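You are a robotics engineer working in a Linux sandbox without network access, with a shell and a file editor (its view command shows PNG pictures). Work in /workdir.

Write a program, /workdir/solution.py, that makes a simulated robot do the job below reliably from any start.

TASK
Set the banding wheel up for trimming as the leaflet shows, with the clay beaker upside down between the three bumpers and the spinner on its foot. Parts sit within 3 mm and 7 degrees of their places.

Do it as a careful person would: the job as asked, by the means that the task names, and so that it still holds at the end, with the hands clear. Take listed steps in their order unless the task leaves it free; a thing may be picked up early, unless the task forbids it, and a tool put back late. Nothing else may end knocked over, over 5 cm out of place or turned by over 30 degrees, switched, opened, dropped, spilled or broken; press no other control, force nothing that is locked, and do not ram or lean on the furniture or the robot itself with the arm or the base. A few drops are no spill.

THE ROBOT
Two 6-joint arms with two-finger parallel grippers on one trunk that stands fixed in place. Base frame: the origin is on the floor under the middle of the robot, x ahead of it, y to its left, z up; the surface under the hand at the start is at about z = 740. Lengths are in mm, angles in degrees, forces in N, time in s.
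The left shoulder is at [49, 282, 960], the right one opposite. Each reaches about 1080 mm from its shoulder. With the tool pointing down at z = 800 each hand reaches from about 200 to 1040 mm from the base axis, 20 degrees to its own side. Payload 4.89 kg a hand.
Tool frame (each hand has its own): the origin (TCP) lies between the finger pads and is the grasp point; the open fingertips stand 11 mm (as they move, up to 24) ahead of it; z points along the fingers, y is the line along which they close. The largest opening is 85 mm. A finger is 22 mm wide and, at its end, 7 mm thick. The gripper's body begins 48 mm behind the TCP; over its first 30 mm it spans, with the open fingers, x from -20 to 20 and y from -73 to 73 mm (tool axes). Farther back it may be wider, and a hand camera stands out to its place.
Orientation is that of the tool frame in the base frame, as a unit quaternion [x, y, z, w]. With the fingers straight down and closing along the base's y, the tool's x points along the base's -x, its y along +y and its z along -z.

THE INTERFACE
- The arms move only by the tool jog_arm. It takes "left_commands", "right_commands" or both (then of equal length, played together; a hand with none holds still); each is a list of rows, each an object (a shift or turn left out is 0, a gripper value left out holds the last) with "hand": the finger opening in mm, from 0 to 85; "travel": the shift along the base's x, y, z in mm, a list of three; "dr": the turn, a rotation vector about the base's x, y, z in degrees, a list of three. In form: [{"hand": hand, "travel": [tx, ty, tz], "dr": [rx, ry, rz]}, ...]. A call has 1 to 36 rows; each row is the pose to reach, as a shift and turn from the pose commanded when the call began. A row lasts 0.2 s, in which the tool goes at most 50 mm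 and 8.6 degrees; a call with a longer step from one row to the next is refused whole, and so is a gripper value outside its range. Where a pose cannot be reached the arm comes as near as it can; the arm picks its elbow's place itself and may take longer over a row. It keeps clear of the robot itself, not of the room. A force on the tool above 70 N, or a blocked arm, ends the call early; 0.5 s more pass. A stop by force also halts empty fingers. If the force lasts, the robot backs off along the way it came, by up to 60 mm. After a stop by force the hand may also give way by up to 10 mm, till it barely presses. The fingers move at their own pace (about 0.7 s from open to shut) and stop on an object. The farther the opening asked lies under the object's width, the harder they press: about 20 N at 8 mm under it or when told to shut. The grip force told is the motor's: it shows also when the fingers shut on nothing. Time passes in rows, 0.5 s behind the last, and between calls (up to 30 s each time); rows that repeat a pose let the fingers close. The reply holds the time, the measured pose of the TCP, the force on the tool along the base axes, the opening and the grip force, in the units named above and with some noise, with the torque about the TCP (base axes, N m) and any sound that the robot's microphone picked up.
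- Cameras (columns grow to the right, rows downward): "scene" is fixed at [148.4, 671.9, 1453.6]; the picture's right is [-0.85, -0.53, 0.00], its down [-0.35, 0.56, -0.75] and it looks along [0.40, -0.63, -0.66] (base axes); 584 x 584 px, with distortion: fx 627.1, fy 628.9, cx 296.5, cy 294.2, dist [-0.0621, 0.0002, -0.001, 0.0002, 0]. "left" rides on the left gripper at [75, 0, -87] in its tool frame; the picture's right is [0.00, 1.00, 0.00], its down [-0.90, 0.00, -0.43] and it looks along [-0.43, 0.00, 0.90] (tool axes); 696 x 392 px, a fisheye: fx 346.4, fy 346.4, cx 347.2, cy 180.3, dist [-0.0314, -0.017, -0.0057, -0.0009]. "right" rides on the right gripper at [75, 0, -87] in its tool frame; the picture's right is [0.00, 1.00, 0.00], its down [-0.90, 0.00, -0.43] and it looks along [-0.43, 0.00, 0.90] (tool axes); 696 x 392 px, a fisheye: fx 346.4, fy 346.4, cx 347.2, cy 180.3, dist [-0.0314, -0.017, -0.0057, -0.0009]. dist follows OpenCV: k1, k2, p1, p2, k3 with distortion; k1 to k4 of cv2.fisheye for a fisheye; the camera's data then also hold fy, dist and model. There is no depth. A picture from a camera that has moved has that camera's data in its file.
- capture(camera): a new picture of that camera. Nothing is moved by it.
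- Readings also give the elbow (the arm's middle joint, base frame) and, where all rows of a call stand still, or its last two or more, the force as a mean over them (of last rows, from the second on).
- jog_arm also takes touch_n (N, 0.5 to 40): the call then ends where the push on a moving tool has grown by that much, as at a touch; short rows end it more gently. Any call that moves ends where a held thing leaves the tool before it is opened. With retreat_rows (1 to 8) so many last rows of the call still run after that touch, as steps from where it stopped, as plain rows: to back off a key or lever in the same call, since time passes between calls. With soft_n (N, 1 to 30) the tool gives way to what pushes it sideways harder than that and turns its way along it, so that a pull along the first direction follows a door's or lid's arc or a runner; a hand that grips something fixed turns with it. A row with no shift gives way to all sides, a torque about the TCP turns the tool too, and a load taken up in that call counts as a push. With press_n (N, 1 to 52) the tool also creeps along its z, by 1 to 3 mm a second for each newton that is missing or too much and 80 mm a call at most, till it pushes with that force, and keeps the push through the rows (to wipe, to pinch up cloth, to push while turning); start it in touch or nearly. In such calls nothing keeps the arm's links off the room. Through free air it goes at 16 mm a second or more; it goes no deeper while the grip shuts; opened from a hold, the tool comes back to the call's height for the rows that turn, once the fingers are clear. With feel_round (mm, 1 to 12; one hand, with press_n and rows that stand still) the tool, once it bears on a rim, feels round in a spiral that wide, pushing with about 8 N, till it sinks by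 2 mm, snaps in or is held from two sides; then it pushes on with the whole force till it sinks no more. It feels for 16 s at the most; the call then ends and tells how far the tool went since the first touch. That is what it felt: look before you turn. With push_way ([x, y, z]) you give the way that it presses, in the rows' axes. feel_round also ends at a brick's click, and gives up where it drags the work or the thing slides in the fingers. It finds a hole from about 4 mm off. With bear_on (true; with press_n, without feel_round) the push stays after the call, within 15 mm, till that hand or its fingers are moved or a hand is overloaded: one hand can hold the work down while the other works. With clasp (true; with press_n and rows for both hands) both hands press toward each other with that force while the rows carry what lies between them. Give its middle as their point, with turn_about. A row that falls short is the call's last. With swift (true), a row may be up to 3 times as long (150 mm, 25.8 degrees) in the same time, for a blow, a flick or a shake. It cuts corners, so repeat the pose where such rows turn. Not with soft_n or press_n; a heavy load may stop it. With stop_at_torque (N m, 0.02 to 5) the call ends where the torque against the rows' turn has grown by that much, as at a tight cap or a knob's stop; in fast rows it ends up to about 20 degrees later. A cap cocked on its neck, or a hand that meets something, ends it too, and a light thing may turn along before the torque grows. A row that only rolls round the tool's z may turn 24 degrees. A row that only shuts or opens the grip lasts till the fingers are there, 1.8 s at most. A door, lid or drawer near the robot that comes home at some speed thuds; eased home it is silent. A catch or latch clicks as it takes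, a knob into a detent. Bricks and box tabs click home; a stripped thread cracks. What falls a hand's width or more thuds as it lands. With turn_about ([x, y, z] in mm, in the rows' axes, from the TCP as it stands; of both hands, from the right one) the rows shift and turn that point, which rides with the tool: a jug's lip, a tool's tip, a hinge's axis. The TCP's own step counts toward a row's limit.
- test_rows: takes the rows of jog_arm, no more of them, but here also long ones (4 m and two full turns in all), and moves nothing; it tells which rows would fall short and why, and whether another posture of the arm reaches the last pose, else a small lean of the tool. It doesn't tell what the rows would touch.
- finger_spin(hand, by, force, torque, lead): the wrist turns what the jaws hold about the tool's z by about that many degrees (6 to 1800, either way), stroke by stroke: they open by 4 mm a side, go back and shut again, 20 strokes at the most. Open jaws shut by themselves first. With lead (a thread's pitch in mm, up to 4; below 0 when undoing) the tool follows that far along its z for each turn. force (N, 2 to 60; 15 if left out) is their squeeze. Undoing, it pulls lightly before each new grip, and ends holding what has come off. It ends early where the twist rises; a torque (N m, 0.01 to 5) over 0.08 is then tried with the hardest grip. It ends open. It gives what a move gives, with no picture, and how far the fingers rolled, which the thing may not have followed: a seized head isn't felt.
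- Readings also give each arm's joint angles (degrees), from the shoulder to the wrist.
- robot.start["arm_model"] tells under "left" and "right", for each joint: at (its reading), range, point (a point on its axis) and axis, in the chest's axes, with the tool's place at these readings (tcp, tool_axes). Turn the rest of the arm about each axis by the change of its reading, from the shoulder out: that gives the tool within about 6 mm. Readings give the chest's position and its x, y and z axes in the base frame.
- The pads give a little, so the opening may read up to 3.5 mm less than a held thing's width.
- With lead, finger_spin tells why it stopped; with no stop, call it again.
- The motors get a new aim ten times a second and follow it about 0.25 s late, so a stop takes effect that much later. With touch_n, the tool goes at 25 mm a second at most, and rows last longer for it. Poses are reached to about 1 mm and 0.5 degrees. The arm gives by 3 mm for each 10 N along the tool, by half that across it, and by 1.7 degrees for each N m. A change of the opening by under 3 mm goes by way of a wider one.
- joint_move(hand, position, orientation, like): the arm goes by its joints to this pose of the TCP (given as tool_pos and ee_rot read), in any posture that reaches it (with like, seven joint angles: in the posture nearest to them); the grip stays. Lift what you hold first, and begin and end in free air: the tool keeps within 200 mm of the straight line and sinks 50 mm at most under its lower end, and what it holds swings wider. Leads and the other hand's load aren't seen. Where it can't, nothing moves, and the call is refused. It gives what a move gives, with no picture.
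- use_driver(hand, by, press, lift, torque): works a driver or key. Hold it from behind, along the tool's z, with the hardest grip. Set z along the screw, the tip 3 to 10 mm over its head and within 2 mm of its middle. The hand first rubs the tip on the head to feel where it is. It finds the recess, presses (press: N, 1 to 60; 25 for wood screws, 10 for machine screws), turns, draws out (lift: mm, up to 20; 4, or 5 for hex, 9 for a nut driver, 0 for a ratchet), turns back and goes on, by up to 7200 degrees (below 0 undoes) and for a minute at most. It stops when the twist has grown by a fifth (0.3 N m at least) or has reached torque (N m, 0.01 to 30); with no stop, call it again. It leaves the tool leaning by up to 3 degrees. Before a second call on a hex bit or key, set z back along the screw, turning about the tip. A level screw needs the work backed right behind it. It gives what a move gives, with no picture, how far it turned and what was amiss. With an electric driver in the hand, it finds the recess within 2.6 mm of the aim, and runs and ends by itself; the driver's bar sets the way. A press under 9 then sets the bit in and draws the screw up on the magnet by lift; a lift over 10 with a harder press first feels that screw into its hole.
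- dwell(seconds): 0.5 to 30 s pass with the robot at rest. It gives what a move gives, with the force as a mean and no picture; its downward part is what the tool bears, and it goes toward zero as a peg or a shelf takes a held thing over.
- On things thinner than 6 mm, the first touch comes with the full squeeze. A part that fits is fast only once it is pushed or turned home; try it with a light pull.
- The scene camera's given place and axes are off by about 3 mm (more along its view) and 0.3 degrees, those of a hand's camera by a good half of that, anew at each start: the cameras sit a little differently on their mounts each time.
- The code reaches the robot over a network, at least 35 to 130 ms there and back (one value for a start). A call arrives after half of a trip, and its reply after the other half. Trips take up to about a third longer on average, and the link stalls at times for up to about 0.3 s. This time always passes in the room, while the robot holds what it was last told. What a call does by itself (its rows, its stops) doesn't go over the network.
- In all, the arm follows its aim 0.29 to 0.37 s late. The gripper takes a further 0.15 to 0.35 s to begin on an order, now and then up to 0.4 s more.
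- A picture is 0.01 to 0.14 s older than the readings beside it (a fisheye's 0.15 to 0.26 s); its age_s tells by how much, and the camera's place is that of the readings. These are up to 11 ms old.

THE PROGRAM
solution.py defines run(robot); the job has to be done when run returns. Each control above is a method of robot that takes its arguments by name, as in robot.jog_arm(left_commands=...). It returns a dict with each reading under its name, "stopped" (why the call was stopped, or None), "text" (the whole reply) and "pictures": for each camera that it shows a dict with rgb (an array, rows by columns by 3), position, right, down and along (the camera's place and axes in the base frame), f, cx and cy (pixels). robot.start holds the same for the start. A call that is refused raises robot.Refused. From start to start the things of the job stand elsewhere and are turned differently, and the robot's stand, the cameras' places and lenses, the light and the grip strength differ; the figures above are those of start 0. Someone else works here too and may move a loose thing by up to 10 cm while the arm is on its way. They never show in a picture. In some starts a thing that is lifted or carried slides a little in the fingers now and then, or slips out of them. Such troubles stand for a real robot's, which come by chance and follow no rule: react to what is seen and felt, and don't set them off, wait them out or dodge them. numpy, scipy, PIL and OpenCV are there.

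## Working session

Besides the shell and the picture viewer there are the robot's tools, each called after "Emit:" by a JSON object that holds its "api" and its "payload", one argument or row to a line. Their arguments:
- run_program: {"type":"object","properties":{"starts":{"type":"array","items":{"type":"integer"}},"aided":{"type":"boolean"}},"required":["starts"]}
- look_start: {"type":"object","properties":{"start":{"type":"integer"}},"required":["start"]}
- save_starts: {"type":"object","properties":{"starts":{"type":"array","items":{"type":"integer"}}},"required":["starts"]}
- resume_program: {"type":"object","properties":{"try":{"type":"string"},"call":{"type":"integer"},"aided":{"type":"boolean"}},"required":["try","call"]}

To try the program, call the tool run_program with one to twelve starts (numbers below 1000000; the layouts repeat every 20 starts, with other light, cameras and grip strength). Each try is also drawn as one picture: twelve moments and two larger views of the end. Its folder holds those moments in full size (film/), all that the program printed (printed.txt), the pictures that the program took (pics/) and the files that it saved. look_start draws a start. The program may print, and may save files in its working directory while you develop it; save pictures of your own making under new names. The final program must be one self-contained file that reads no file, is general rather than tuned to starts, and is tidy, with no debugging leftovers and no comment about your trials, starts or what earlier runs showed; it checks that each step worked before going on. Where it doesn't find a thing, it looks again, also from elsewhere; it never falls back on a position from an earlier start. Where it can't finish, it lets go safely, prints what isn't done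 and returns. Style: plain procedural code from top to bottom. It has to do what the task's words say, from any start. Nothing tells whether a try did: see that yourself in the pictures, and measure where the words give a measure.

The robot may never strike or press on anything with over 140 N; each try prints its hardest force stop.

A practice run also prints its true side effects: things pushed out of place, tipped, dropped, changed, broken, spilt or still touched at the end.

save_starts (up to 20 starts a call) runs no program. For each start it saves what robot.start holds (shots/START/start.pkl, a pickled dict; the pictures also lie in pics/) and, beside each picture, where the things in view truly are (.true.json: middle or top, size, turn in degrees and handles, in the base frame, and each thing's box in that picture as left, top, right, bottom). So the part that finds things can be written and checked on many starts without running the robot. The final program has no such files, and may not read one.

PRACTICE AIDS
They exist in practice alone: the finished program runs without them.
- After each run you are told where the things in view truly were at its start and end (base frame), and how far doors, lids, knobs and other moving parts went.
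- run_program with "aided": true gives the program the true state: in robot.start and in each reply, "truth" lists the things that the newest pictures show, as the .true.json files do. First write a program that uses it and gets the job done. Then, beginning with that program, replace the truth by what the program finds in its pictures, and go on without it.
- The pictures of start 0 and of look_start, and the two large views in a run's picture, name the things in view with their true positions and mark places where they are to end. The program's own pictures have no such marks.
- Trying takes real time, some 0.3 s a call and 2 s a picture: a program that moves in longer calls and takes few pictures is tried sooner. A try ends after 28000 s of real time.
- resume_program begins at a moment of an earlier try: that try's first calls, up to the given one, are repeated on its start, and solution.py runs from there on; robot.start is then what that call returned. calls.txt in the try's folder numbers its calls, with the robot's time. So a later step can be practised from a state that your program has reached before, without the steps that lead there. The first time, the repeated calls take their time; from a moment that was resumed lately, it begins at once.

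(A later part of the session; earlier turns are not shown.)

```bash
cd /workdir; cat src/d_motion.py src/e_looking.py
```

```text
# ---------------------------------------------------------------- moving and looking

# Where each arm's first two axes cross, and how far its two long links may span.
SHOULDER = {"left": np.array([60.0, 420.0, 960.0]), "right": np.array([60.0, -420.0, 960.0])}
FULL_STRETCH = 810
SIDE = {"left": 1, "right": -1}
DOWN = pose_at((0, 0, 0), (0, 180, 0))
WIDE_OPEN = 85
LOOKOUT = TABLE + 310
BETWEEN_HANDS = (520, 0)


def tool_at(position, yaw=0.0, pitch=0.0):
    """A tool pose; with a pitch the fingers lean toward the yaw's heading, away from the camera."""
    return pose_at(position, (0, 0, yaw)) @ pose_at((0, 0, 0), (0, -pitch, 0)) @ DOWN


def tool_of(job, hand):
    pose = pose_at(job["state"][hand + "_tool_pos"])
    pose[:3, :3] = Rotation.from_quat(job["state"][hand + "_ee_rot"]).as_matrix()
    return pose


def gap_of(job, hand):
    return job["state"][hand + "_finger_gap"]


def bearing_of(hand, point):
    """The direction of the arm when its wrist, which stands 133 mm off the arm's plane, is over a point."""
    aside = SIDE[hand] * np.arcsin(133 / max(134, flat_distance(point, SHOULDER[hand])))
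    return np.degrees(np.arctan2(point[1] - SHOULDER[hand][1], point[0] - SHOULDER[hand][0]) + aside)


def wrist_joints(hand, tool):
    """The middles of the wrist's three joints, from the hand back to the forearm."""
    wrist = apply(tool, (0, 0, -242))
    across = heading(bearing_of(hand, wrist) + 90)
    inward = np.cross(across, tool[:3, 2])
    joint = wrist + 100 * inward / np.linalg.norm(inward)
    return wrist, joint, joint + 127 * SIDE[hand] * across


def stretch(hand, tool):
    return np.linalg.norm(wrist_joints(hand, tool)[2] - SHOULDER[hand])


def roll_of(hand, tool):
    """How far the wrist is rolled from its middle in this pose."""
    wrist = apply(tool, (0, 0, -242))
    return wrap(np.degrees(np.arctan2(-tool[0, 1], tool[1, 1])) - bearing_of(hand, wrist))


def between(hand, start, goal, step):
    """Poses from one to another in steps that a row allows, rolling the wrist the way that it can go."""
    yaws = [roll_of(hand, pose) + bearing_of(hand, apply(pose, (0, 0, -242))) for pose in (start, goal)]
    first, last = [Rotation.from_euler("z", -yaw, degrees=True) * Rotation.from_matrix(pose[:3, :3])
                   for yaw, pose in zip(yaws, (start, goal))]
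    lean, shift = (last * first.inv()).as_rotvec(degrees=True), goal[:3, 3] - start[:3, 3]
    count = int(max(np.linalg.norm(shift) / step, np.hypot(np.linalg.norm(lean), yaws[1] - yaws[0]) / 7.5)) + 1
    return [pose_at(start[:3, 3] + t * shift, (0, 0, yaws[0] + t * (yaws[1] - yaws[0]))) @
            pose_at((0, 0, 0), t * lean) @ pose_at((0, 0, 0), first.as_rotvec(degrees=True))
            for t in np.arange(1, count + 1) / count]


def path_through(hand, goals, step):
    path = goals[:1]
    for goal in goals[1:]:
        path += between(hand, path[-1], goal, step)
    return path


def rows_to(start, poses):
    """The rows that lead through these poses; a turn goes on the same way round past half a circle."""
    rows, last = [], np.zeros(3)
    for pose in poses:
        turn = Rotation.from_matrix(pose[:3, :3] @ start[:3, :3].T).as_rotvec(degrees=True)
        if np.linalg.norm(turn - last) > 180:
            turn = turn * (1 - 360 / np.linalg.norm(turn))
        rows.append({"travel": (pose[:3, 3] - start[:3, 3]).tolist(), "dr": turn.tolist()})
        last = turn
    return rows


def move(job, hand, goals, opening=None, step=42, rest=2, touch=None):
    """Take the tool through these poses.  With touch (N) it stops at a push; returns whether it did."""
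    path = path_through(hand, [tool_of(job, hand), *goals], step)[1:]
    while path:
        count = len(path) if len(path) <= 22 else 18
        poses, path = path[:count], path[count:]
        rows = rows_to(tool_of(job, hand), poses + poses[-1:] * (2 if path else rest))
        if opening is not None:
            rows = [dict(row, hand=opening) for row in rows]
        options = {"touch_n": touch} if touch else {}
        job["state"] = job["robot"].jog_arm(**{hand + "_commands": rows}, **options)
        check_hold(job, hand)
        if job["state"]["stopped"] and touch:
            return True
        miss = tool_of(job, hand) - poses[-1]
        if job["state"]["stopped"] or np.linalg.norm(miss[:3, 3]) > 20 or np.abs(miss[:3, :3]).max() > 0.1:
            raise RuntimeError(f"the {hand} hand did not get where it was sent: {job['state']['stopped']}")
    return False


def check_hold(job, hand):
    hold = job["hold"]
    if hold and hold["hand"] == hand and gap_of(job, hand) < hold["gap"] - 3:
        part = hold["part"]
        part["pose"], part["score"], job["hold"] = tool_of(job, hand) @ hold["pose"], 0.0, None
        raise RuntimeError(f"the {part['name']} slipped out of the fingers")


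def set_fingers(job, hand, opening):
    job["state"] = job["robot"].jog_arm(**{hand + "_commands": [{"hand": opening}] * 3})


def in_reach(job, hand, goal):
    start = tool_of(job, hand)
    above = between(hand, start, shifted(goal, 50 * UP), 400)[::-6][::-1]
    reply = job["robot"].test_rows(**{hand + "_commands": rows_to(start, above + [goal])})
    return "fall short" not in reply["text"]


def snapshot(job, hand):
    return job["robot"].capture(camera=hand)["pictures"][hand], tool_of(job, hand), gap_of(job, hand)


def look(job, hand):
    return make_view(*snapshot(job, hand), job["mount"][hand], job["white"][hand])


# ---------------------------------------------------------------- keeping clear of things

def gripper_points(opening):
    """Points on the gripper, its camera and its wrist, in the tool frame."""
    points = [(x, y, z) for x in np.linspace(38, 102, 4) for y in np.linspace(-28, 28, 6)
              for z in np.linspace(-62, -120, 5)]
    for first, last in gripper_blocks(opening):
        for z, half, a, b in np.linspace(first, last, 5):
            across = np.linspace(a, b, 2 + int(abs(b - a) / 12))
            points += [(x, y, z) for x in np.linspace(-half, half, 4) for y in across]
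    return np.vstack([points] + [arc(45, z, circle(16))[:, :3] for z in (-85, -130, -180)])


def wrist_points(hand, tool):
    """Points on the underside of the arm's wrist."""
    return np.vstack([arc(50, centre[2] - 55, circle(12), centre)[:, :3] for centre in wrist_joints(hand, tool)])


def room_from_tall(job, points):
    """Tall things are known by their foot; the leaflet leans back from it."""
    return on_map(job["maps"]["from tall"], points) + 0.25 * (points[:, 2] - TABLE) + 100 * (points[:, 2] > TABLE + 300)


def clearance(job, hand, tool, opening, parts):
    """How much room (20 at most) the hand has as it comes down to this pose among these parts."""
    points = np.vstack([apply(tool, gripper_points(opening)), wrist_points(hand, tool)])
    room = min(20, room_from_tall(job, points).min(), 10 * (points[:, 2].min() - TABLE))
    low = points[points[:, 2] < BOARD_TOP + 0.5]
    if len(low):
        room = min(room, on_map(job["maps"]["from board"], low).min())
    points = np.vstack([points + lift * UP for lift in (0, 20, 40, 60)])
    for part in parts:
        close = points[np.linalg.norm(points - middle(part["name"], part["pose"]), axis=1) < RADIUS[part["name"]] + 50]
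        if len(close):
            room = min(room, -depth_in(part["name"], apply(inverse(part["pose"]), close)).max())
    return room


def awkwardness(job, hand, tool, opening, parts):
    """The cost of a tool pose: little room, a far rolled or leaning wrist, a long reach."""
    roll, lean, reach = abs(roll_of(hand, tool)), 180 - tilt_of(tool), stretch(hand, shifted(tool, 70 * UP))
    if roll > 160 or lean > 62 or not 200 < reach < FULL_STRETCH + 5:
        return np.inf
    room = clearance(job, hand, tool, opening, parts)
    if room < 0:
        return np.inf
    strain = 0.1 * max(0, reach - 750) + 4 * max(0, reach - FULL_STRETCH + 5)
    return max(0, 15 - room) + 4 * max(0, 3 - room) + 0.03 * roll + 0.4 * lean + strain


def raised(job, hand, tool, opening, parts, room=12):
    """A tool pose, lifted as far as it takes to have room all round."""
    for lift in range(0, 120, 10):
        if clearance(job, hand, shifted(tool, lift * UP), opening, parts) > room:
            break
    return shifted(tool, lift * UP)


def travel(job, hand, goal, opening=None):
    """Go to a pose over the top of everything on the way, with the other hand out of the way."""
    if job["hand"] != hand:
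        park(job)
        job["hand"] = hand
    start, hold = tool_of(job, hand), job["hold"]
    body = gripper_points(WIDE_OPEN if opening == WIDE_OPEN else gap_of(job, hand))
    if hold:
        name = hold["part"]["name"]
        body = np.vstack([body] + [apply(hold["pose"], arc(r, z, circle(16))[:, :3]) for r, z in PROFILE[name]])
    routes = []
    for back in (0, 60, 120):
        corners = [shifted(pose, (-back * (pose[0, 3] > 600), 0, 0)) for pose in (start, goal)]
        swept = np.vstack([np.vstack([apply(pose, body), wrist_points(hand, pose)]) - pose[2, 3] * UP
                           for pose in path_through(hand, [start, *corners, goal], 15)])
        height = TABLE + HEIGHT["stand"] + 10 - swept[:, 2].min()
        for part in job["parts"]:
            centre = middle(part["name"], part["pose"])
            over = np.hypot(*(swept - centre).T[:2]) < RADIUS[part["name"]] + 35
            if over.any() and not (hold and part is hold["part"]):
                height = max(height, 2 * centre[2] - lowest(part["name"], part["pose"]) + 14 - swept[over, 2].min())
        height = max(height, min(start[2, 3], goal[2, 3]))
        excess = max(stretch(hand, shifted(pose, max(0, height - pose[2, 3]) * UP)) for pose in corners) - FULL_STRETCH
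        merit = min(10, room_from_tall(job, swept + height * UP).min()) - 0.02 * back - max(0, excess)
        routes.append((merit, height, corners, back))
    _, height, corners, back = max(routes, key=lambda route: route[0])
    poses = [start, *corners, goal] if back else [start, goal]
    goals = [shifted(pose, max(0, height - pose[2, 3]) * UP) for pose in poses]
    if opening is not None and start[2, 3] < height - 20:
        move(job, hand, goals[:1], rest=0)
        goals = goals[1:]
    move(job, hand, goals, opening, step=32 if hold else 45)
    if np.linalg.norm((tool_of(job, hand) - goal)[:3, 3]) > 2 and move(job, hand, [goal], step=10, touch=10):
        raise RuntimeError(f"the {hand} hand met something on its way down")


def park(job):
    """Bring the hand that worked last up and out to its own side."""
    hand = job["hand"]
    if hand and job["maps"]:
        travel(job, hand, tool_at((430, 520 * SIDE[hand], LOOKOUT)), None if job["hold"] else WIDE_OPEN)
        job["hand"] = None
# ---------------------------------------------------------------- keeping track of the parts

# Parts that are out of sight once another is on.
COVERS = {"bearing": "head", "head": "bat", "pin": "bat", "post": "bumper"}
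# Two grids from which the whole table shows: (distances to the hand's own side, distances ahead).
SWEEPS = [((135, 400), (380, 590, 790)), ((50, 280), (330, 520, 740))]


def but(job, part):
    """The other parts, as far as their places are known."""
    return [other for other in job["parts"] if other is not part and other["score"] > 0]


def stage(part):
    return STAGES.index(part["name"])


def wheel(job):
    """The parts that are in their seats, from the stand up."""
    return sorted((part for part in job["parts"] if part["done"]), key=stage)


def loose(job):
    """The parts that are not in their seats, in the order of the leaflet."""
    return sorted((part for part in job["parts"] if not part["done"]), key=stage)


def mounted(job, name):
    return [part for part in wheel(job) if part["name"] == name]


def free_seats(job, name):
    """The poses that a part of this kind may take on the wheel."""
    seats = []
    for base in mounted(job, SEATS[name][0]):
        for foot in apply(base["pose"], seats_on_base(name)):
            if all(flat_distance(foot, other["pose"][:3, 3]) > 20 for other in mounted(job, name)):
                yaws = THIRDS if name == "bat" else range(0, 360, 15)
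                seats += [upright(foot, foot[2], yaw_of(base["pose"]) + yaw) for yaw in yaws]
    return seats


def in_seat(job, part):
    """Whether a part's pose is that of a seat on the wheel."""
    name = part["name"]
    feet = apply(mounted(job, SEATS[name][0])[0]["pose"], seats_on_base(name))
    return min(flat_distance(foot, part["pose"][:3, 3]) for foot in feet) < 2.5


def is_covered(job, part):
    return any(flat_distance(cover["pose"][:3, 3], part["pose"][:3, 3]) < RADIUS[cover["name"]]
               for cover in mounted(job, COVERS.get(part["name"])))


def screens(job, part):
    """The parts near this one that may hide some of it."""
    centre = middle(part["name"], part["pose"])
    return [(other["name"], other["pose"]) for other in but(job, part)
            if flat_distance(centre, other["pose"][:3, 3]) < RADIUS[part["name"]] + RADIUS[other["name"]] + 50]


def sweep(job, number):
    """Pictures of the whole table, from a grid of places; the first sweep also calibrates the cameras."""
    (columns, rows), views = SWEEPS[number], []
    for hand in sorted(SIDE, key=lambda hand: hand != job["hand"]):
        shots = []
        for y, xs in zip(columns, (rows, rows[::-1])):
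            for x in xs:
                goal = tool_at((x, y * SIDE[hand] - 45, LOOKOUT), 25 * np.sin(job["setbacks"]))
                if job["maps"]:
                    travel(job, hand, goal, WIDE_OPEN)
                else:
                    move(job, hand, [goal], WIDE_OPEN, step=48)
                shots.append(snapshot(job, hand))
        move(job, hand, [tool_at((430, 520 * SIDE[hand], LOOKOUT))], step=48, rest=0)
        job["hand"] = None
        if hand not in job["white"]:
            calibrate(job, hand, shots)
        views += [make_view(*shot, job["mount"][hand]) for shot in shots]
    return views


def calibrate(job, hand, shots):
    """Find how a hand's camera sits on its mount, and how it sees the table's colour."""
    picture, tool, _ = shots[0]
    camera = np.eye(4)
    camera[:3] = np.array([picture[key] for key in ("right", "down", "along", "position")]).T
    given = inverse(tool) @ camera
    views = [make_view(*shot, given) for shot in shots]
    fitted, share = fit_mount(views, given)
    job["mount"][hand] = fitted if share > 0.5 else given
    job["white"][hand] = np.median([view["white"] for view in views], 0)


def survey(job):
    """Find the parts and map the table, with a second sweep from other places if some are missing."""
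    if not job["maps"]:
        move(job, "left", [tool_at((430, 520, LOOKOUT))], WIDE_OPEN, step=48, rest=0)
        job["hand"] = "right"
    views = sweep(job, 0)
    job["parts"], job["maps"] = stock = take_stock(views)
    if len(job["parts"]) < sum(COUNT.values()):
        fresh = sweep(job, 1)
        stocks = take_stock(fresh), take_stock(views + fresh), stock
        job["parts"], job["maps"] = max(stocks, key=lambda stock: len(stock[0]))
    for name, wanted in COUNT.items():
        missing = wanted - sum(part["name"] == name for part in job["parts"])
        job["parts"] += [{"name": name, "pose": upright((600, 0), TABLE), "score": 0.0} for _ in range(missing)]
    for part in job["parts"]:
        part["done"] = part["name"] == "stand"
    for part in but(job, None):
        if part["score"] < SURE or tilt_of(part["pose"]) > 1:
            inspect(job, part)
    for part in job["parts"]:
        if part["score"] == 0:
            search(job, part)
    chart(job["maps"], but(job, None))
    job["surveyed"] = True


def hand_for(job, point):
    return min(SIDE, key=lambda hand: flat_distance(point, SHOULDER[hand]) - 60 * (hand == job["hand"]))


def look_at(job, hand, point, height, yaws):
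    """Pictures of a place from this high above it, one for each roll of the wrist."""
    views = []
    for yaw in yaws:
        way = heading(bearing_of(hand, point) + yaw)
        position = point + (75 - 0.33 * height) * way + (height - 87) * UP
        excess = max(0, 1.25 * (stretch(hand, tool_at(position)) + 10 - FULL_STRETCH),
                     min(120, 50 - on_map(job["maps"]["from tall"], position)))
        excess = min(excess, flat_distance(position, SHOULDER[hand]) - 270)
        position = position - excess * heading(bearing_of(hand, point))
        goal = raised(job, hand, tool_at(position, bearing_of(hand, point) + yaw), WIDE_OPEN, job["parts"])
        travel(job, hand, goal, WIDE_OPEN)
        views.append(look(job, hand))
    return views


def note(job, part, pose, score):
    """Take down a part's pose; the whole wheel moves with its pan, and all that turns with the head or the bat."""
    name = part["name"]
    if part["done"] and (name in HOLES or name == "pan" and flat_distance(pose[:3, 3], part["pose"][:3, 3]) > 3):
        turn = wrap(yaw_of(pose) - yaw_of(part["pose"]), 120) if name in HOLES else 0
        change = pose_at(pose[:3, 3], (0, 0, turn)) @ pose_at(-part["pose"][:3, 3])
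        for other in wheel(job)[3 if name in HOLES else 0:]:
            other["pose"] = change @ other["pose"]
    part["pose"], part["score"] = pose, score


def spot(job, part, views, area):
    """Look for a part in an area of these pictures, on the table or on the wheel; returns whether it is there."""
    name = part["name"]
    area = area & (job["maps"]["from tall"] > 12 if name in SLENDER + SQUAT else job["maps"]["inner"])
    if part["done"]:
        found = find_parts(views, name, 1, [part["pose"][2, 3]], area)
    else:
        low = [other for other in but(job, part) if name not in BULKY or RADIUS[other["name"]] > 20]
        found = find_parts(views, name, 1, usual_levels(name), area & free_of(low, 5 if name in SLENDER else 10))
        area = area & free_of([other for other in but(job, part) if other["name"] == name], 11)
        floors = [other for other in but(job, part) if other["name"] in FLOORS]
        topmost = [floor for floor in floors if floor["done"]][-1:]
        for floor in topmost + [floor for floor in floors if not floor["done"]]:
            if not any(score > 0.75 for _, score in found):
                others = [(other["name"], other["pose"]) for other in (wheel(job) if floor["done"] else [floor])]
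                level = floor["pose"][2, 3] + FLOORS[floor["name"]]
                found += find_parts(views, name, 1, [level], area & ~free_of([floor]), others)
    found = [entry for entry in found if entry[1] > FOUND]
    if found:
        note(job, part, *max(found, key=lambda entry: entry[1]))
    return bool(found)


def inspect(job, part):
    """Make sure how a part rests, from close by and from two sides; returns whether it is there."""
    centre = middle(part["name"], part["pose"])
    views = look_at(job, hand_for(job, centre), centre, 190 + RADIUS[part["name"]], (-45, 45))
    part["score"] = 0.0
    return spot(job, part, views, disc(centre, 35))


def search(job, part):
    """Find a part anew: round its last place, round the wheel, then on the whole table; returns whether it did."""
    area = free_of([])
    for where in (middle(part["name"], part["pose"]), wheel(job)[0]["pose"][:3, 3], 0, 1):
        if isinstance(where, int):
            views, reach = sweep(job, where), True
        else:
            centre = np.array([*np.clip(where[:2], (300, -550), (900, 550)), TABLE])
            views, reach = look_at(job, hand_for(job, centre), centre, 340, (-60, 0, 60)), disc(centre, 210)
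        for _ in range(3):
            if not spot(job, part, views, area & reach):
                break
            area &= ~disc(middle(part["name"], part["pose"]), 10)
            if inspect(job, part):
                return True
    return False


def confirm(job, part, views, reach):
    """Bring a part's pose up to date from pictures; returns whether it is still about where it was."""
    name, others = part["name"], screens(job, part)
    pose, score = settle(views, name, part["pose"], reach, others)
    unmoved = flat_distance(pose[:3, 3], part["pose"][:3, 3]) < 4
    there = score > (LIKELY if unmoved and name != "post" else FOUND)
    if there and name in SLENDER and score < 0.7:
        # One that stands beside its hole looks much like one that stands in it.
        there = settle(views, name, shifted(pose, PEG * UP), 6, others)[1] < score + 0.2
    if there:
        note(job, part, pose, score)
    return there


def review(job, hand):
    """Look the wheel over: what has left its seat is to be fitted anew, and what was lost may sit in one."""
    built = wheel(job)
    base = built[:2][-1]
    shown = [part for part in built[2:] if not is_covered(job, part)]
    unseen, top = [base, *shown], 0
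    for height, yaws in ((220, (-45, 45)), (180, (-80, 0, 80))):
        views = look_at(job, hand, base["pose"][:3, 3] + 70 * UP, height, yaws)
        results = [(part, confirm(job, part, views, 6 if part is base else 3)) for part in unseen]
        top = max([top] + [stage(part) for part, there in results if there and part["score"] > SURE])
        # A part that carries one which plainly shows is there too.
        unseen = [part for part, there in results if not there and (COUNT[part["name"]] > 1 or stage(part) >= top)]
        if not unseen:
            break
    for part in unseen:
        part["score"] = 0.0
        if part is base:
            return
    for part in [part for part in shown if part["score"] == 0 or not in_seat(job, part)]:
        part["done"] = False
    for part in loose(job):
        if part["score"] == 0 and part["name"] == loose(job)[0]["name"]:
            for seat in {tuple(seat[:3, 3]): seat for seat in free_seats(job, part["name"])}.values():
                seated = dict(part, pose=seat)
                if confirm(job, seated, views, 4) and in_seat(job, seated):
                    part.update(seated, done=True)
                    break
    job["reviewed"] = True
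```

```bash
cd /workdir; cat src/f_handling.py
```

```text
# ---------------------------------------------------------------- picking up

# How a part is gripped from above: (width between the pads, opening, fingertips above its foot).
GRIP = {"pan": (43, 62, 11), "bearing": (32, 50, 3), "head": (53.5, 60, 20), "pin": (12, 30, 12),
        "bat": (59.5, 77, 1), "post": (14, 32, 12), "bumper": (28, 46, 3), "beaker": (56, 76, 42),
        "spinner": (31, 48, 5.5)}
# Where the bulky parts are gripped: (distance from the axis, its angle to the closing line's normal, yaws).
HANDLES = {"pan": (0, 0, range(0, 180, 15)), "head": (11.5, 0, THIRDS), "bat": (47.7, 90, range(0, 360, 15))}


def with_corner_at(point, yaw, pitch, width):
    """The tool pose in which the lowest edge of the shut fingertips lies at this point."""
    tool = tool_at(point, yaw, pitch)
    return shifted(tool, -tool[:3, :3] @ (11 * np.sign(pitch), 0, fingertip(width)))


def is_upright(part):
    return part["name"] in BULKY or tilt_of(part["pose"]) < 10


def grasps(part, tipping):
    """Tool poses in which a part may be gripped as it rests; with tipping, so that it can be stood up."""
    name, pose = part["name"], part["pose"]
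    width, _, rise = GRIP[name]
    tilt, footward = tilt_of(pose), np.degrees(np.arctan2(-pose[1, 2], -pose[0, 2]))
    if name in BULKY:
        distance, angle, yaws = HANDLES[name]
        return [pose @ with_corner_at(distance * heading(yaw) + rise * UP, yaw + angle + flip, 0, width)
                for yaw in yaws for flip in (0, 180)]
    if is_upright(part):
        return [with_corner_at(pose[:3, 3] + rise * UP - 4 * np.sign(pitch) * heading(yaw), yaw, pitch, width)
                for yaw in range(0, 360, 15) for pitch in (0, -20)]
    floor, point = lowest(name, pose) + 1.5, waist(name, pose)
    if tilt > 135:
        # One that stands on its head is gripped with a leaning hand, so that it can be laid down.
        return [with_corner_at((*point[:2], max(point[2] - 9, floor)), yaw, 40 * tipping, width)
                for yaw in range(0, 360, 15)]
    if tipping and tilt > 58:
        # The hand leans one way now and the other way once the part stands; the camera's side may sink less.
        options = []
        for side, final_lean in ((1, 55), (-1, 35)):
            point = apply(pose, (0, 0, 3 + 15 * (name == "beaker") + 22 * np.sin(np.radians(final_lean))))
            across = np.sin(np.radians(tilt)) * UP + np.cos(np.radians(tilt)) * heading(footward)
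            point = point - across * min(14, (point[2] - floor) / across[2])
            options.append(with_corner_at(point, footward + 90 - 90 * side, side * (tilt - final_lean), width))
        return options
    heights = [max(point[2] - max(6, RADIUS[name] / 2), floor)] + [point[2] - 0.2] * (name in SQUAT)
    return [with_corner_at((*point[:2], z), footward + flip, 0, width)
            for z in heights for flip in ((0,) if tipping and tilt > 36 else (0, 180))]


def rated_grasps(job, part, tipping, parts):
    """(cost, hand, number in the list of grasps) for the grasps that have room, the best first."""
    opening = GRIP[part["name"]][1]
    rated = []
    for hand in SIDE:
        detour = 0.03 * max(0, -SIDE[hand] * part["pose"][1, 3]) + 4 * (hand != job["hand"])
        for number, tool in enumerate(grasps(part, tipping)):
            rated.append((awkwardness(job, hand, tool, opening, parts) + detour, hand, number))
    return sorted(entry for entry in rated if entry[0] < np.inf)


def grip_cost(job, part, tipping, parts):
    return min(rated_grasps(job, part, tipping, parts), default=(np.inf,))[0]


def nearest(poses, pose):
    return min(poses, key=lambda other: np.linalg.norm((other - pose) * (100, 100, 100, 1)))


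def align(job, hand, goal, point, tolerance):
    """Shift the tool until a point of it lies, seen from above, where it does in the goal pose.

    The arm ignores shifts under a millimetre, so each is made on the way up and down again.
    """
    for _ in range(3):
        tool = tool_of(job, hand)
        miss = apply(goal, point) - apply(tool, point)
        if np.hypot(*miss[:2]) < tolerance and abs(miss[2]) < 1.2:
            break
        move(job, hand, [shifted(tool, miss + 3 * UP), shifted(tool, miss)], rest=1)


def lose(part, reason):
    """Give up what is known of a part's pose, and with it the step in hand."""
    part["score"] = 0.0
    raise RuntimeError(reason)


def choose_grasp(job, part, tipping, seats):
    """The hand and the tool pose with which to grip a part, if possible so that it can reach one of these seats.

    The more setbacks there have been, the more the choice is varied.
    """
    options, others, opening = grasps(part, tipping), but(job, part), GRIP[part["name"]][1]
    chance, rated = np.random.default_rng(job["setbacks"]), []
    for cost, hand, number in rated_grasps(job, part, tipping, others):
        tool_on_part = inverse(part["pose"]) @ options[number]
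        serves = any(awkwardness(job, hand, seat @ tool_on_part, opening, others) < 45 for seat in seats)
        rated.append((not serves, cost + 3 * job["setbacks"] * chance.random(), hand, number))
    for _, _, hand, number in sorted(rated)[:8]:
        if in_reach(job, hand, options[number]):
            return hand, options[number]
    lose(part, f"the {part['name']} is out of the fingers' reach")


def pick(job, part, tipping=False, seats=()):
    """Grip a part and lift it clear."""
    name = part["name"]
    width, opening, _ = GRIP[name]
    hand, grasp = choose_grasp(job, part, tipping, seats)
    top = 2 * middle(name, part["pose"])[2] - lowest(name, part["pose"])
    lift = top + 18 - apply(grasp, gripper_points(opening))[:, 2].min()
    way = part["pose"][:3, 2] if name in BULKY else UP
    travel(job, hand, raised(job, hand, shifted(grasp, lift * way), opening, but(job, part), 3), opening)
    for reach in (9, 3):
        if not confirm(job, part, [look(job, hand)], reach):
            lose(part, f"the {name} is not where it was")
        grasp = nearest(grasps(part, tipping), grasp)
        hover = shifted(grasp, lift * way)
        if np.linalg.norm((hover - tool_of(job, hand)) * (50, 50, 50, 1)) < 2.5:
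            break
        move(job, hand, [hover], step=12)
    if move(job, hand, [grasp], step=5, touch=6) and tool_of(job, hand)[2, 3] > grasp[2, 3] + 2.5:
        lose(part, f"the fingers met something on their way down to the {name}")
    if confirm(job, part, [look(job, hand)], 2):
        grasp = nearest(grasps(part, tipping), grasp)
    align(job, hand, grasp, (0, 0, 20), 1.0)
    set_fingers(job, hand, width - 8 if name == "beaker" else 0)
    if not width - 4 < gap_of(job, hand) < width + 3:
        set_fingers(job, hand, opening)
        lose(part, f"the fingers did not close on the {name}")
    held = inverse(tool_of(job, hand)) @ part["pose"]
    if name != "bat":
        held = shifted(held, (0, -middle(name, held)[1], 0))
    job["hold"] = {"hand": hand, "part": part, "pose": held, "gap": gap_of(job, hand), "origin": part["pose"]}
    part["done"] = False
    move(job, hand, [shifted(tool_of(job, hand), 24 * way)], step=8, rest=0)
    track(job, look(job, hand))


def track(job, view):
    """Bring the held part's pose in the fingers up to date from a picture: it may have slid, or swung."""
    hold, tool = job["hold"], view["tool"]
    part, axes = hold["part"], view["tool"][:3, :3]
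    name, pose = part["name"], tool @ hold["pose"]
    spin = 1 if name in HOLES else 0
    starts = [pose]
    for first in (-6, 1.5, 6):
        starts.append(best_of([view], name, np.array([shifted(pose, -(first + i / 2) * UP) for i in range(10)]))[0])
    fits = [fit_pose([view], name, start, (0.5, 0.5, 0.1, 0.3, 0.5, spin), axes=axes) for start in starts]
    if max(score for _, score in fits) < (0.25 if name == "pin" else 0.55):
        tried = []
        for pitch in (0,) if name in SQUAT else range(-30, 31, 6):
            turned = tool @ pose_at((0, 0, 18), (0, pitch, 0)) @ pose_at((0, 0, -18)) @ hold["pose"]
            tried.append(best_of([view], name, slid(turned, 9, 1, axes.T[[0, 2]] * ((0.5,), (1,)))))
        for start, _ in sorted(tried, key=lambda entry: -entry[1])[:3]:
            fits.append(fit_pose([view], name, start, (1, 0.5, 2, 1, 1 if name in SQUAT else 4, 2 * spin), axes=axes))
    # The larger a change, the more plainly it has to show.
    changes = [np.linalg.norm((fit - pose) * (0, 0, 30, 1)) + 5 * (i > 0) for i, (fit, _) in enumerate(fits)]
    pose, score = fits[np.argmax([score - 0.015 * change for (_, score), change in zip(fits, changes)])]
    part["pose"], part["score"], hold["pose"] = pose, max(score, 0.01), inverse(tool) @ pose


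# ---------------------------------------------------------------- putting down

def seat_cost(job, seat):
    """How awkward it is for the hand to bring what it holds into this pose."""
    hold = job["hold"]
    part = hold["part"]
    return awkwardness(job, hold["hand"], seat @ inverse(hold["pose"]), GRIP[part["name"]][1], but(job, part))


def open_spots(job, part, hand, margin, wish):
    """Some places on the bare table with this much room round the part, near the wished one and farther off."""
    name = part["name"]
    area = job["maps"]["amid"] & ~near(~job["maps"]["bare"] | ~free_of(but(job, part)), RADIUS[name] + margin)
    area &= ~disc(wheel(job)[0]["pose"][:3, 3], RADIUS["pan"] + RADIUS[name] + (25 if name in BULKY else 55))
    area &= (job["maps"]["from tall"] > RADIUS[name] + 60) & (MAP_X[:, None] > 300)
    area &= disc(SHOULDER[hand], 820) & ~disc(SHOULDER[hand], 330)
    places = sorted(table_grid(TABLE)[::10, ::10][area[::10, ::10]], key=lambda place: flat_distance(place, wish))
    return [places[i] for i in (0, 3, 8, 16, 30, 50, 80, 120, 180) if i < len(places)]


def let_go(job):
    """Open the fingers and draw them straight up."""
    hold, job["hold"] = job["hold"], None
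    hand, part = hold["hand"], hold["part"]
    tool = tool_of(job, hand)
    part["pose"] = tool @ hold["pose"]
    set_fingers(job, hand, GRIP[part["name"]][1])
    move(job, hand, [shifted(tool, 20 * UP)], step=7, rest=0)
    move(job, hand, [shifted(tool, 55 * UP)], opening=GRIP[part["name"]][1])


def rated_spots(job, pose, wish):
    """(cost, pose) for putting the held part down at the tilt of this pose, on the roomiest spots that will do.

    One that is left lying is to lie handy for tipping up.  Leaning fingers may reach the table just before the part.
    """
    hold = job["hold"]
    part, name, rated = hold["part"], hold["part"]["name"], []
    pose = shifted(pose, -np.array([*middle(name, pose)[:2], lowest(name, pose)]))
    flat = pose_at((0, 0, 0), 90 * tilt_axis(pose))
    flat = shifted(flat, RADIUS[name] * UP - middle(name, flat))
    for margin in (60, 40, 22, 8):
        for place in open_spots(job, part, hold["hand"], margin, wish):
            for yaw in range(0, 360, 30):
                spot_pose = upright(place, TABLE, yaw)
                cost = seat_cost(job, shifted(spot_pose @ pose, 6 * UP)) + 0.02 * flat_distance(place, wish)
                if tilt_of(pose) > 61 and cost < np.inf:
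                    cost += 2 * min(99, grip_cost(job, {"name": name, "pose": spot_pose @ flat}, True, but(job, part)))
                rated.append((cost, spot_pose @ pose))
        rated = sorted((entry for entry in rated if entry[0] < np.inf), key=lambda entry: entry[0])
        if rated and rated[0][0] < 150:
            break
    return rated


def table_seat(job, wish):
    """A free spot of the table for the held part, as upright as the grip allows; or else where it came from."""
    hold = job["hold"]
    hanging = DOWN @ hold["pose"]
    tilt = tilt_of(hanging)
    for righting in (tilt, min(tilt, 30), 0) if hold["part"]["name"] in SQUAT and tilt < 75 else (tilt, 0):
        for _, seat in rated_spots(job, pose_at((0, 0, 0), -righting * tilt_axis(hanging)) @ hanging, wish)[:12]:
            if in_reach(job, hold["hand"], seat @ inverse(hold["pose"])):
                return seat
    return hold["origin"]


def set_down(job, wish):
    """Put the held part on the table, near the wished place."""
    hold, seat = job["hold"], table_seat(job, wish)
    hand, part = hold["hand"], hold["part"]
    travel(job, hand, shifted(seat @ inverse(hold["pose"]), 25 * UP))
    track(job, look(job, hand))
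    tool = seat @ inverse(hold["pose"])
    move(job, hand, [shifted(tool, 12 * UP)], step=8, rest=1)
    if not move(job, hand, [shifted(tool, -16 * UP)], step=1.5, touch=2.5):
        raise RuntimeError(f"the {part['name']} did not reach the table")
    let_go(job)
    part["pose"] = seat
    if not (is_upright(part) and confirm(job, part, [look(job, hand)], 5)):
        inspect(job, part)
    if seat is hold["origin"]:
        raise RuntimeError(f"there is no free spot for the {part['name']}")


# ---------------------------------------------------------------- building up the wheel

# How play in a seat is used, as a share of its distance from the wheel's axis:
# the bumpers leave the beaker more room, and the spinner comes nearer to the axis.
OUTWARD = {"bumper": 0.016, "spinner": -0.5}


def insert(job):
    """Bring the held part into its seat; it is let go only once it has sunk in."""
    hold = job["hold"]
    hand, part = hold["hand"], hold["part"]
    name = part["name"]
    base, depth = mounted(job, SEATS[name][0])[0], SEATS[name][4]
    seat = min(free_seats(job, name), key=lambda seat: seat_cost(job, seat))
    if seat_cost(job, seat) == np.inf:
        raise RuntimeError(f"there is no room to seat the {name} in this grip")
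    travel(job, hand, shifted(seat, (depth + 16) * UP) @ inverse(hold["pose"]))
    for number in range(5):
        view = look(job, hand)
        track(job, view)
        if name not in BULKY and not confirm(job, base, [view], 3):
            raise RuntimeError(f"the {base['name']} is not where it was")
        seat = nearest(free_seats(job, name), seat)
        if name in OUTWARD:
            seat = shifted(seat, OUTWARD[name] * (seat - mounted(job, "bat")[0]["pose"])[:3, 3] * (1, 1, 0))
        feeler = (0.7 if name in SLENDER else 1.3) * (number > 1) * heading(yaw_of(base["pose"]) + 120 * number)
        aim = shifted(seat, feeler + (depth + 3) * UP) @ inverse(hold["pose"])
        if move(job, hand, [aim], step=5, touch=8):
            raise RuntimeError(f"the {name} met something above its seat")
        align(job, hand, aim, hold["pose"][:3, 3], 0.5)
        for force in (4,) if name == "beaker" else (4, 10):
            tool = tool_of(job, hand)
            above = (tool @ hold["pose"])[2, 3] - seat[2, 3]
            move(job, hand, [shifted(tool, -(above + 5) * UP)], step=2.5, touch=force)
            above = (tool_of(job, hand) @ hold["pose"])[2, 3] - seat[2, 3]
            if above < 1.5 or above > depth - 0.8:
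                break
        if -4 < above < 1.5:
            if name in ("beaker", "spinner"):
                align(job, hand, shifted(seat, (above + 0.4) * UP) @ inverse(hold["pose"]), hold["pose"][:3, 3], 0.6)
            let_go(job)
            part["pose"] = seat
            return
        move(job, hand, [shifted(tool_of(job, hand), (depth + 16 - above) * UP)], step=8)
    raise RuntimeError(f"the {name} does not go into its seat")


def fit_part(job, part):
    """One step of the leaflet: fetch a part, seat it and see that it sits there."""
    name = part["name"]
    pick(job, part, seats=free_seats(job, name))
    insert(job)
    hand, centre = job["hand"], middle(name, part["pose"])
    seen = confirm(job, part, [look(job, hand)], 2) and (name not in SLENDER or part["score"] > SURE)
    seen = seen or confirm(job, part, look_at(job, hand, centre, 150 + RADIUS[name], (-45, 45)), 2)
    if not seen or not in_seat(job, part):
        lose(part, f"the {name} does not show in its seat")
    part["done"] = True


def relocate(job, part):
    """Move a part to a free spot of the table, and stand it up on the way if there is room for that."""
    tipping = not is_upright(part) and grip_cost(job, part, True, but(job, part)) < 42
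    pick(job, part, tipping)
    set_down(job, part["pose"][:3, 3])


def room_from_wheel(job, part):
    centre = middle(part["name"], part["pose"])
    return flat_distance(centre, wheel(job)[0]["pose"][:3, 3]) - RADIUS["pan"] - RADIUS[part["name"]]


def crowds_wheel(job, part):
    """Whether a loose part is where the wheel is going to grow, or would be hard to grip beside it."""
    room = room_from_wheel(job, part)
    if not 3 < room < 70:
        return room <= 3
    coming = [{"name": name, "pose": shifted(wheel(job)[0]["pose"], rise * UP)}
              for name, rise in (("pan", 20), ("head", 62), ("bat", 94)) if STAGES.index(name) < stage(part)]
    now, then = [grip_cost(job, part, False, but(job, part) + more) for more in ([], coming)]
    return then > max(now + 3, 20)


def take_down(job):
    """Take the wheel apart from the top, up to the next bulky part, to get at what has fallen in."""
    for part in wheel(job)[:0:-1]:
        relocate(job, part)
        if part["name"] in BULKY:
            break


def make_room(job, part):
    """Move away what keeps the fingers from a part."""
    if grip_cost(job, part, False, wheel(job)) < np.inf:
        relocate(job, min((other for other in but(job, part) if not other["done"]), key=lambda other: flat_distance(
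            middle(other["name"], other["pose"]), middle(part["name"], part["pose"])) - RADIUS[other["name"]]))
    elif room_from_wheel(job, part) < 70 and len(wheel(job)) > 1:
        take_down(job)
    else:
        lose(part, f"there is no room to grip the {part['name']}")


def next_step(job):
    """Do what is most pressing: look, search, clear the way, or fit the part that is due."""
    built, waiting = wheel(job), loose(job)
    lost = [part for part in built[:2] + waiting if part["score"] == 0]
    if not job["reviewed"] and not (lost and lost[0]["done"]):
        review(job, hand_for(job, (waiting or built)[0]["pose"][:3, 3]))
    elif lost:
        if not search(job, lost[0]):
            job["setbacks"] += 2
            if lost[0]["done"] or len(built) == 1:
                job["surveyed"] = len(built) > 1
                raise RuntimeError(f"the {lost[0]['name']} is not to be found")
            take_down(job)
    elif stage(built[-1]) > stage(waiting[0]):
        relocate(job, built[-1])
    else:
        due = [part for part in waiting if part["name"] == waiting[0]["name"]]
        astray = [part for part in waiting
                  if not is_upright(part) or stage(part) > stage(due[0]) and crowds_wheel(job, part)]
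        part = min(astray or due, key=lambda part: (room_from_wheel(job, part) > 3,
                                                    hand_for(job, part["pose"][:3, 3]) != job["hand"],
                                                    room_from_wheel(job, part)))
        if grip_cost(job, part, False, but(job, part)) == np.inf:
            make_room(job, part)
        elif astray:
            relocate(job, part)
        else:
            fit_part(job, part)
        job["reviewed"] = bool(loose(job)) and loose(job)[0]["name"] not in BULKY


def recover(job):
    """After a mishap: lift the hand clear, and put down what it holds."""
    hand = job["hand"]
    if hand:
        tool = tool_of(job, hand)
        if not job["hold"] and gap_of(job, hand) < 25:
            set_fingers(job, hand, 30)
        move(job, hand, [shifted(tool, np.clip(TABLE + 200 - tool[2, 3], 1, 70) * UP)], step=12)
    if job["hold"]:
        set_down(job, BETWEEN_HANDS)


def attempt(job, action):
    """Carry out an action, once the last mishap is cleared up; returns whether that went without another."""
    try:
        if job["upset"]:
            recover(job)
            job["upset"] = False
        action(job)
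    except (RuntimeError, job["robot"].Refused) as trouble:
        print("Setback:", trouble)
        job.update(upset=True, reviewed=False, setbacks=job["setbacks"] + 1)
    return not job["upset"]


def run(robot):
    job = {"robot": robot, "state": robot.start, "mount": {}, "white": {}, "maps": None, "parts": [],
           "hand": None, "hold": None, "surveyed": False, "reviewed": False, "upset": False, "setbacks": 0}
    most_built = 0
    for _ in range(150):
        attempt(job, next_step if job["surveyed"] else survey)
        if len(wheel(job)) > most_built:
            most_built, job["setbacks"] = len(wheel(job)), 0
        complete = job["reviewed"] and not loose(job)
        if complete or job["setbacks"] > 10:
            break
    for _ in range(3):
        if attempt(job, park):
            break
    missing = ", ".join(part["name"] for part in loose(job))
    print("The wheel is set up." if complete else "Not done: " + (missing or "the wheel could not be looked over"))
```

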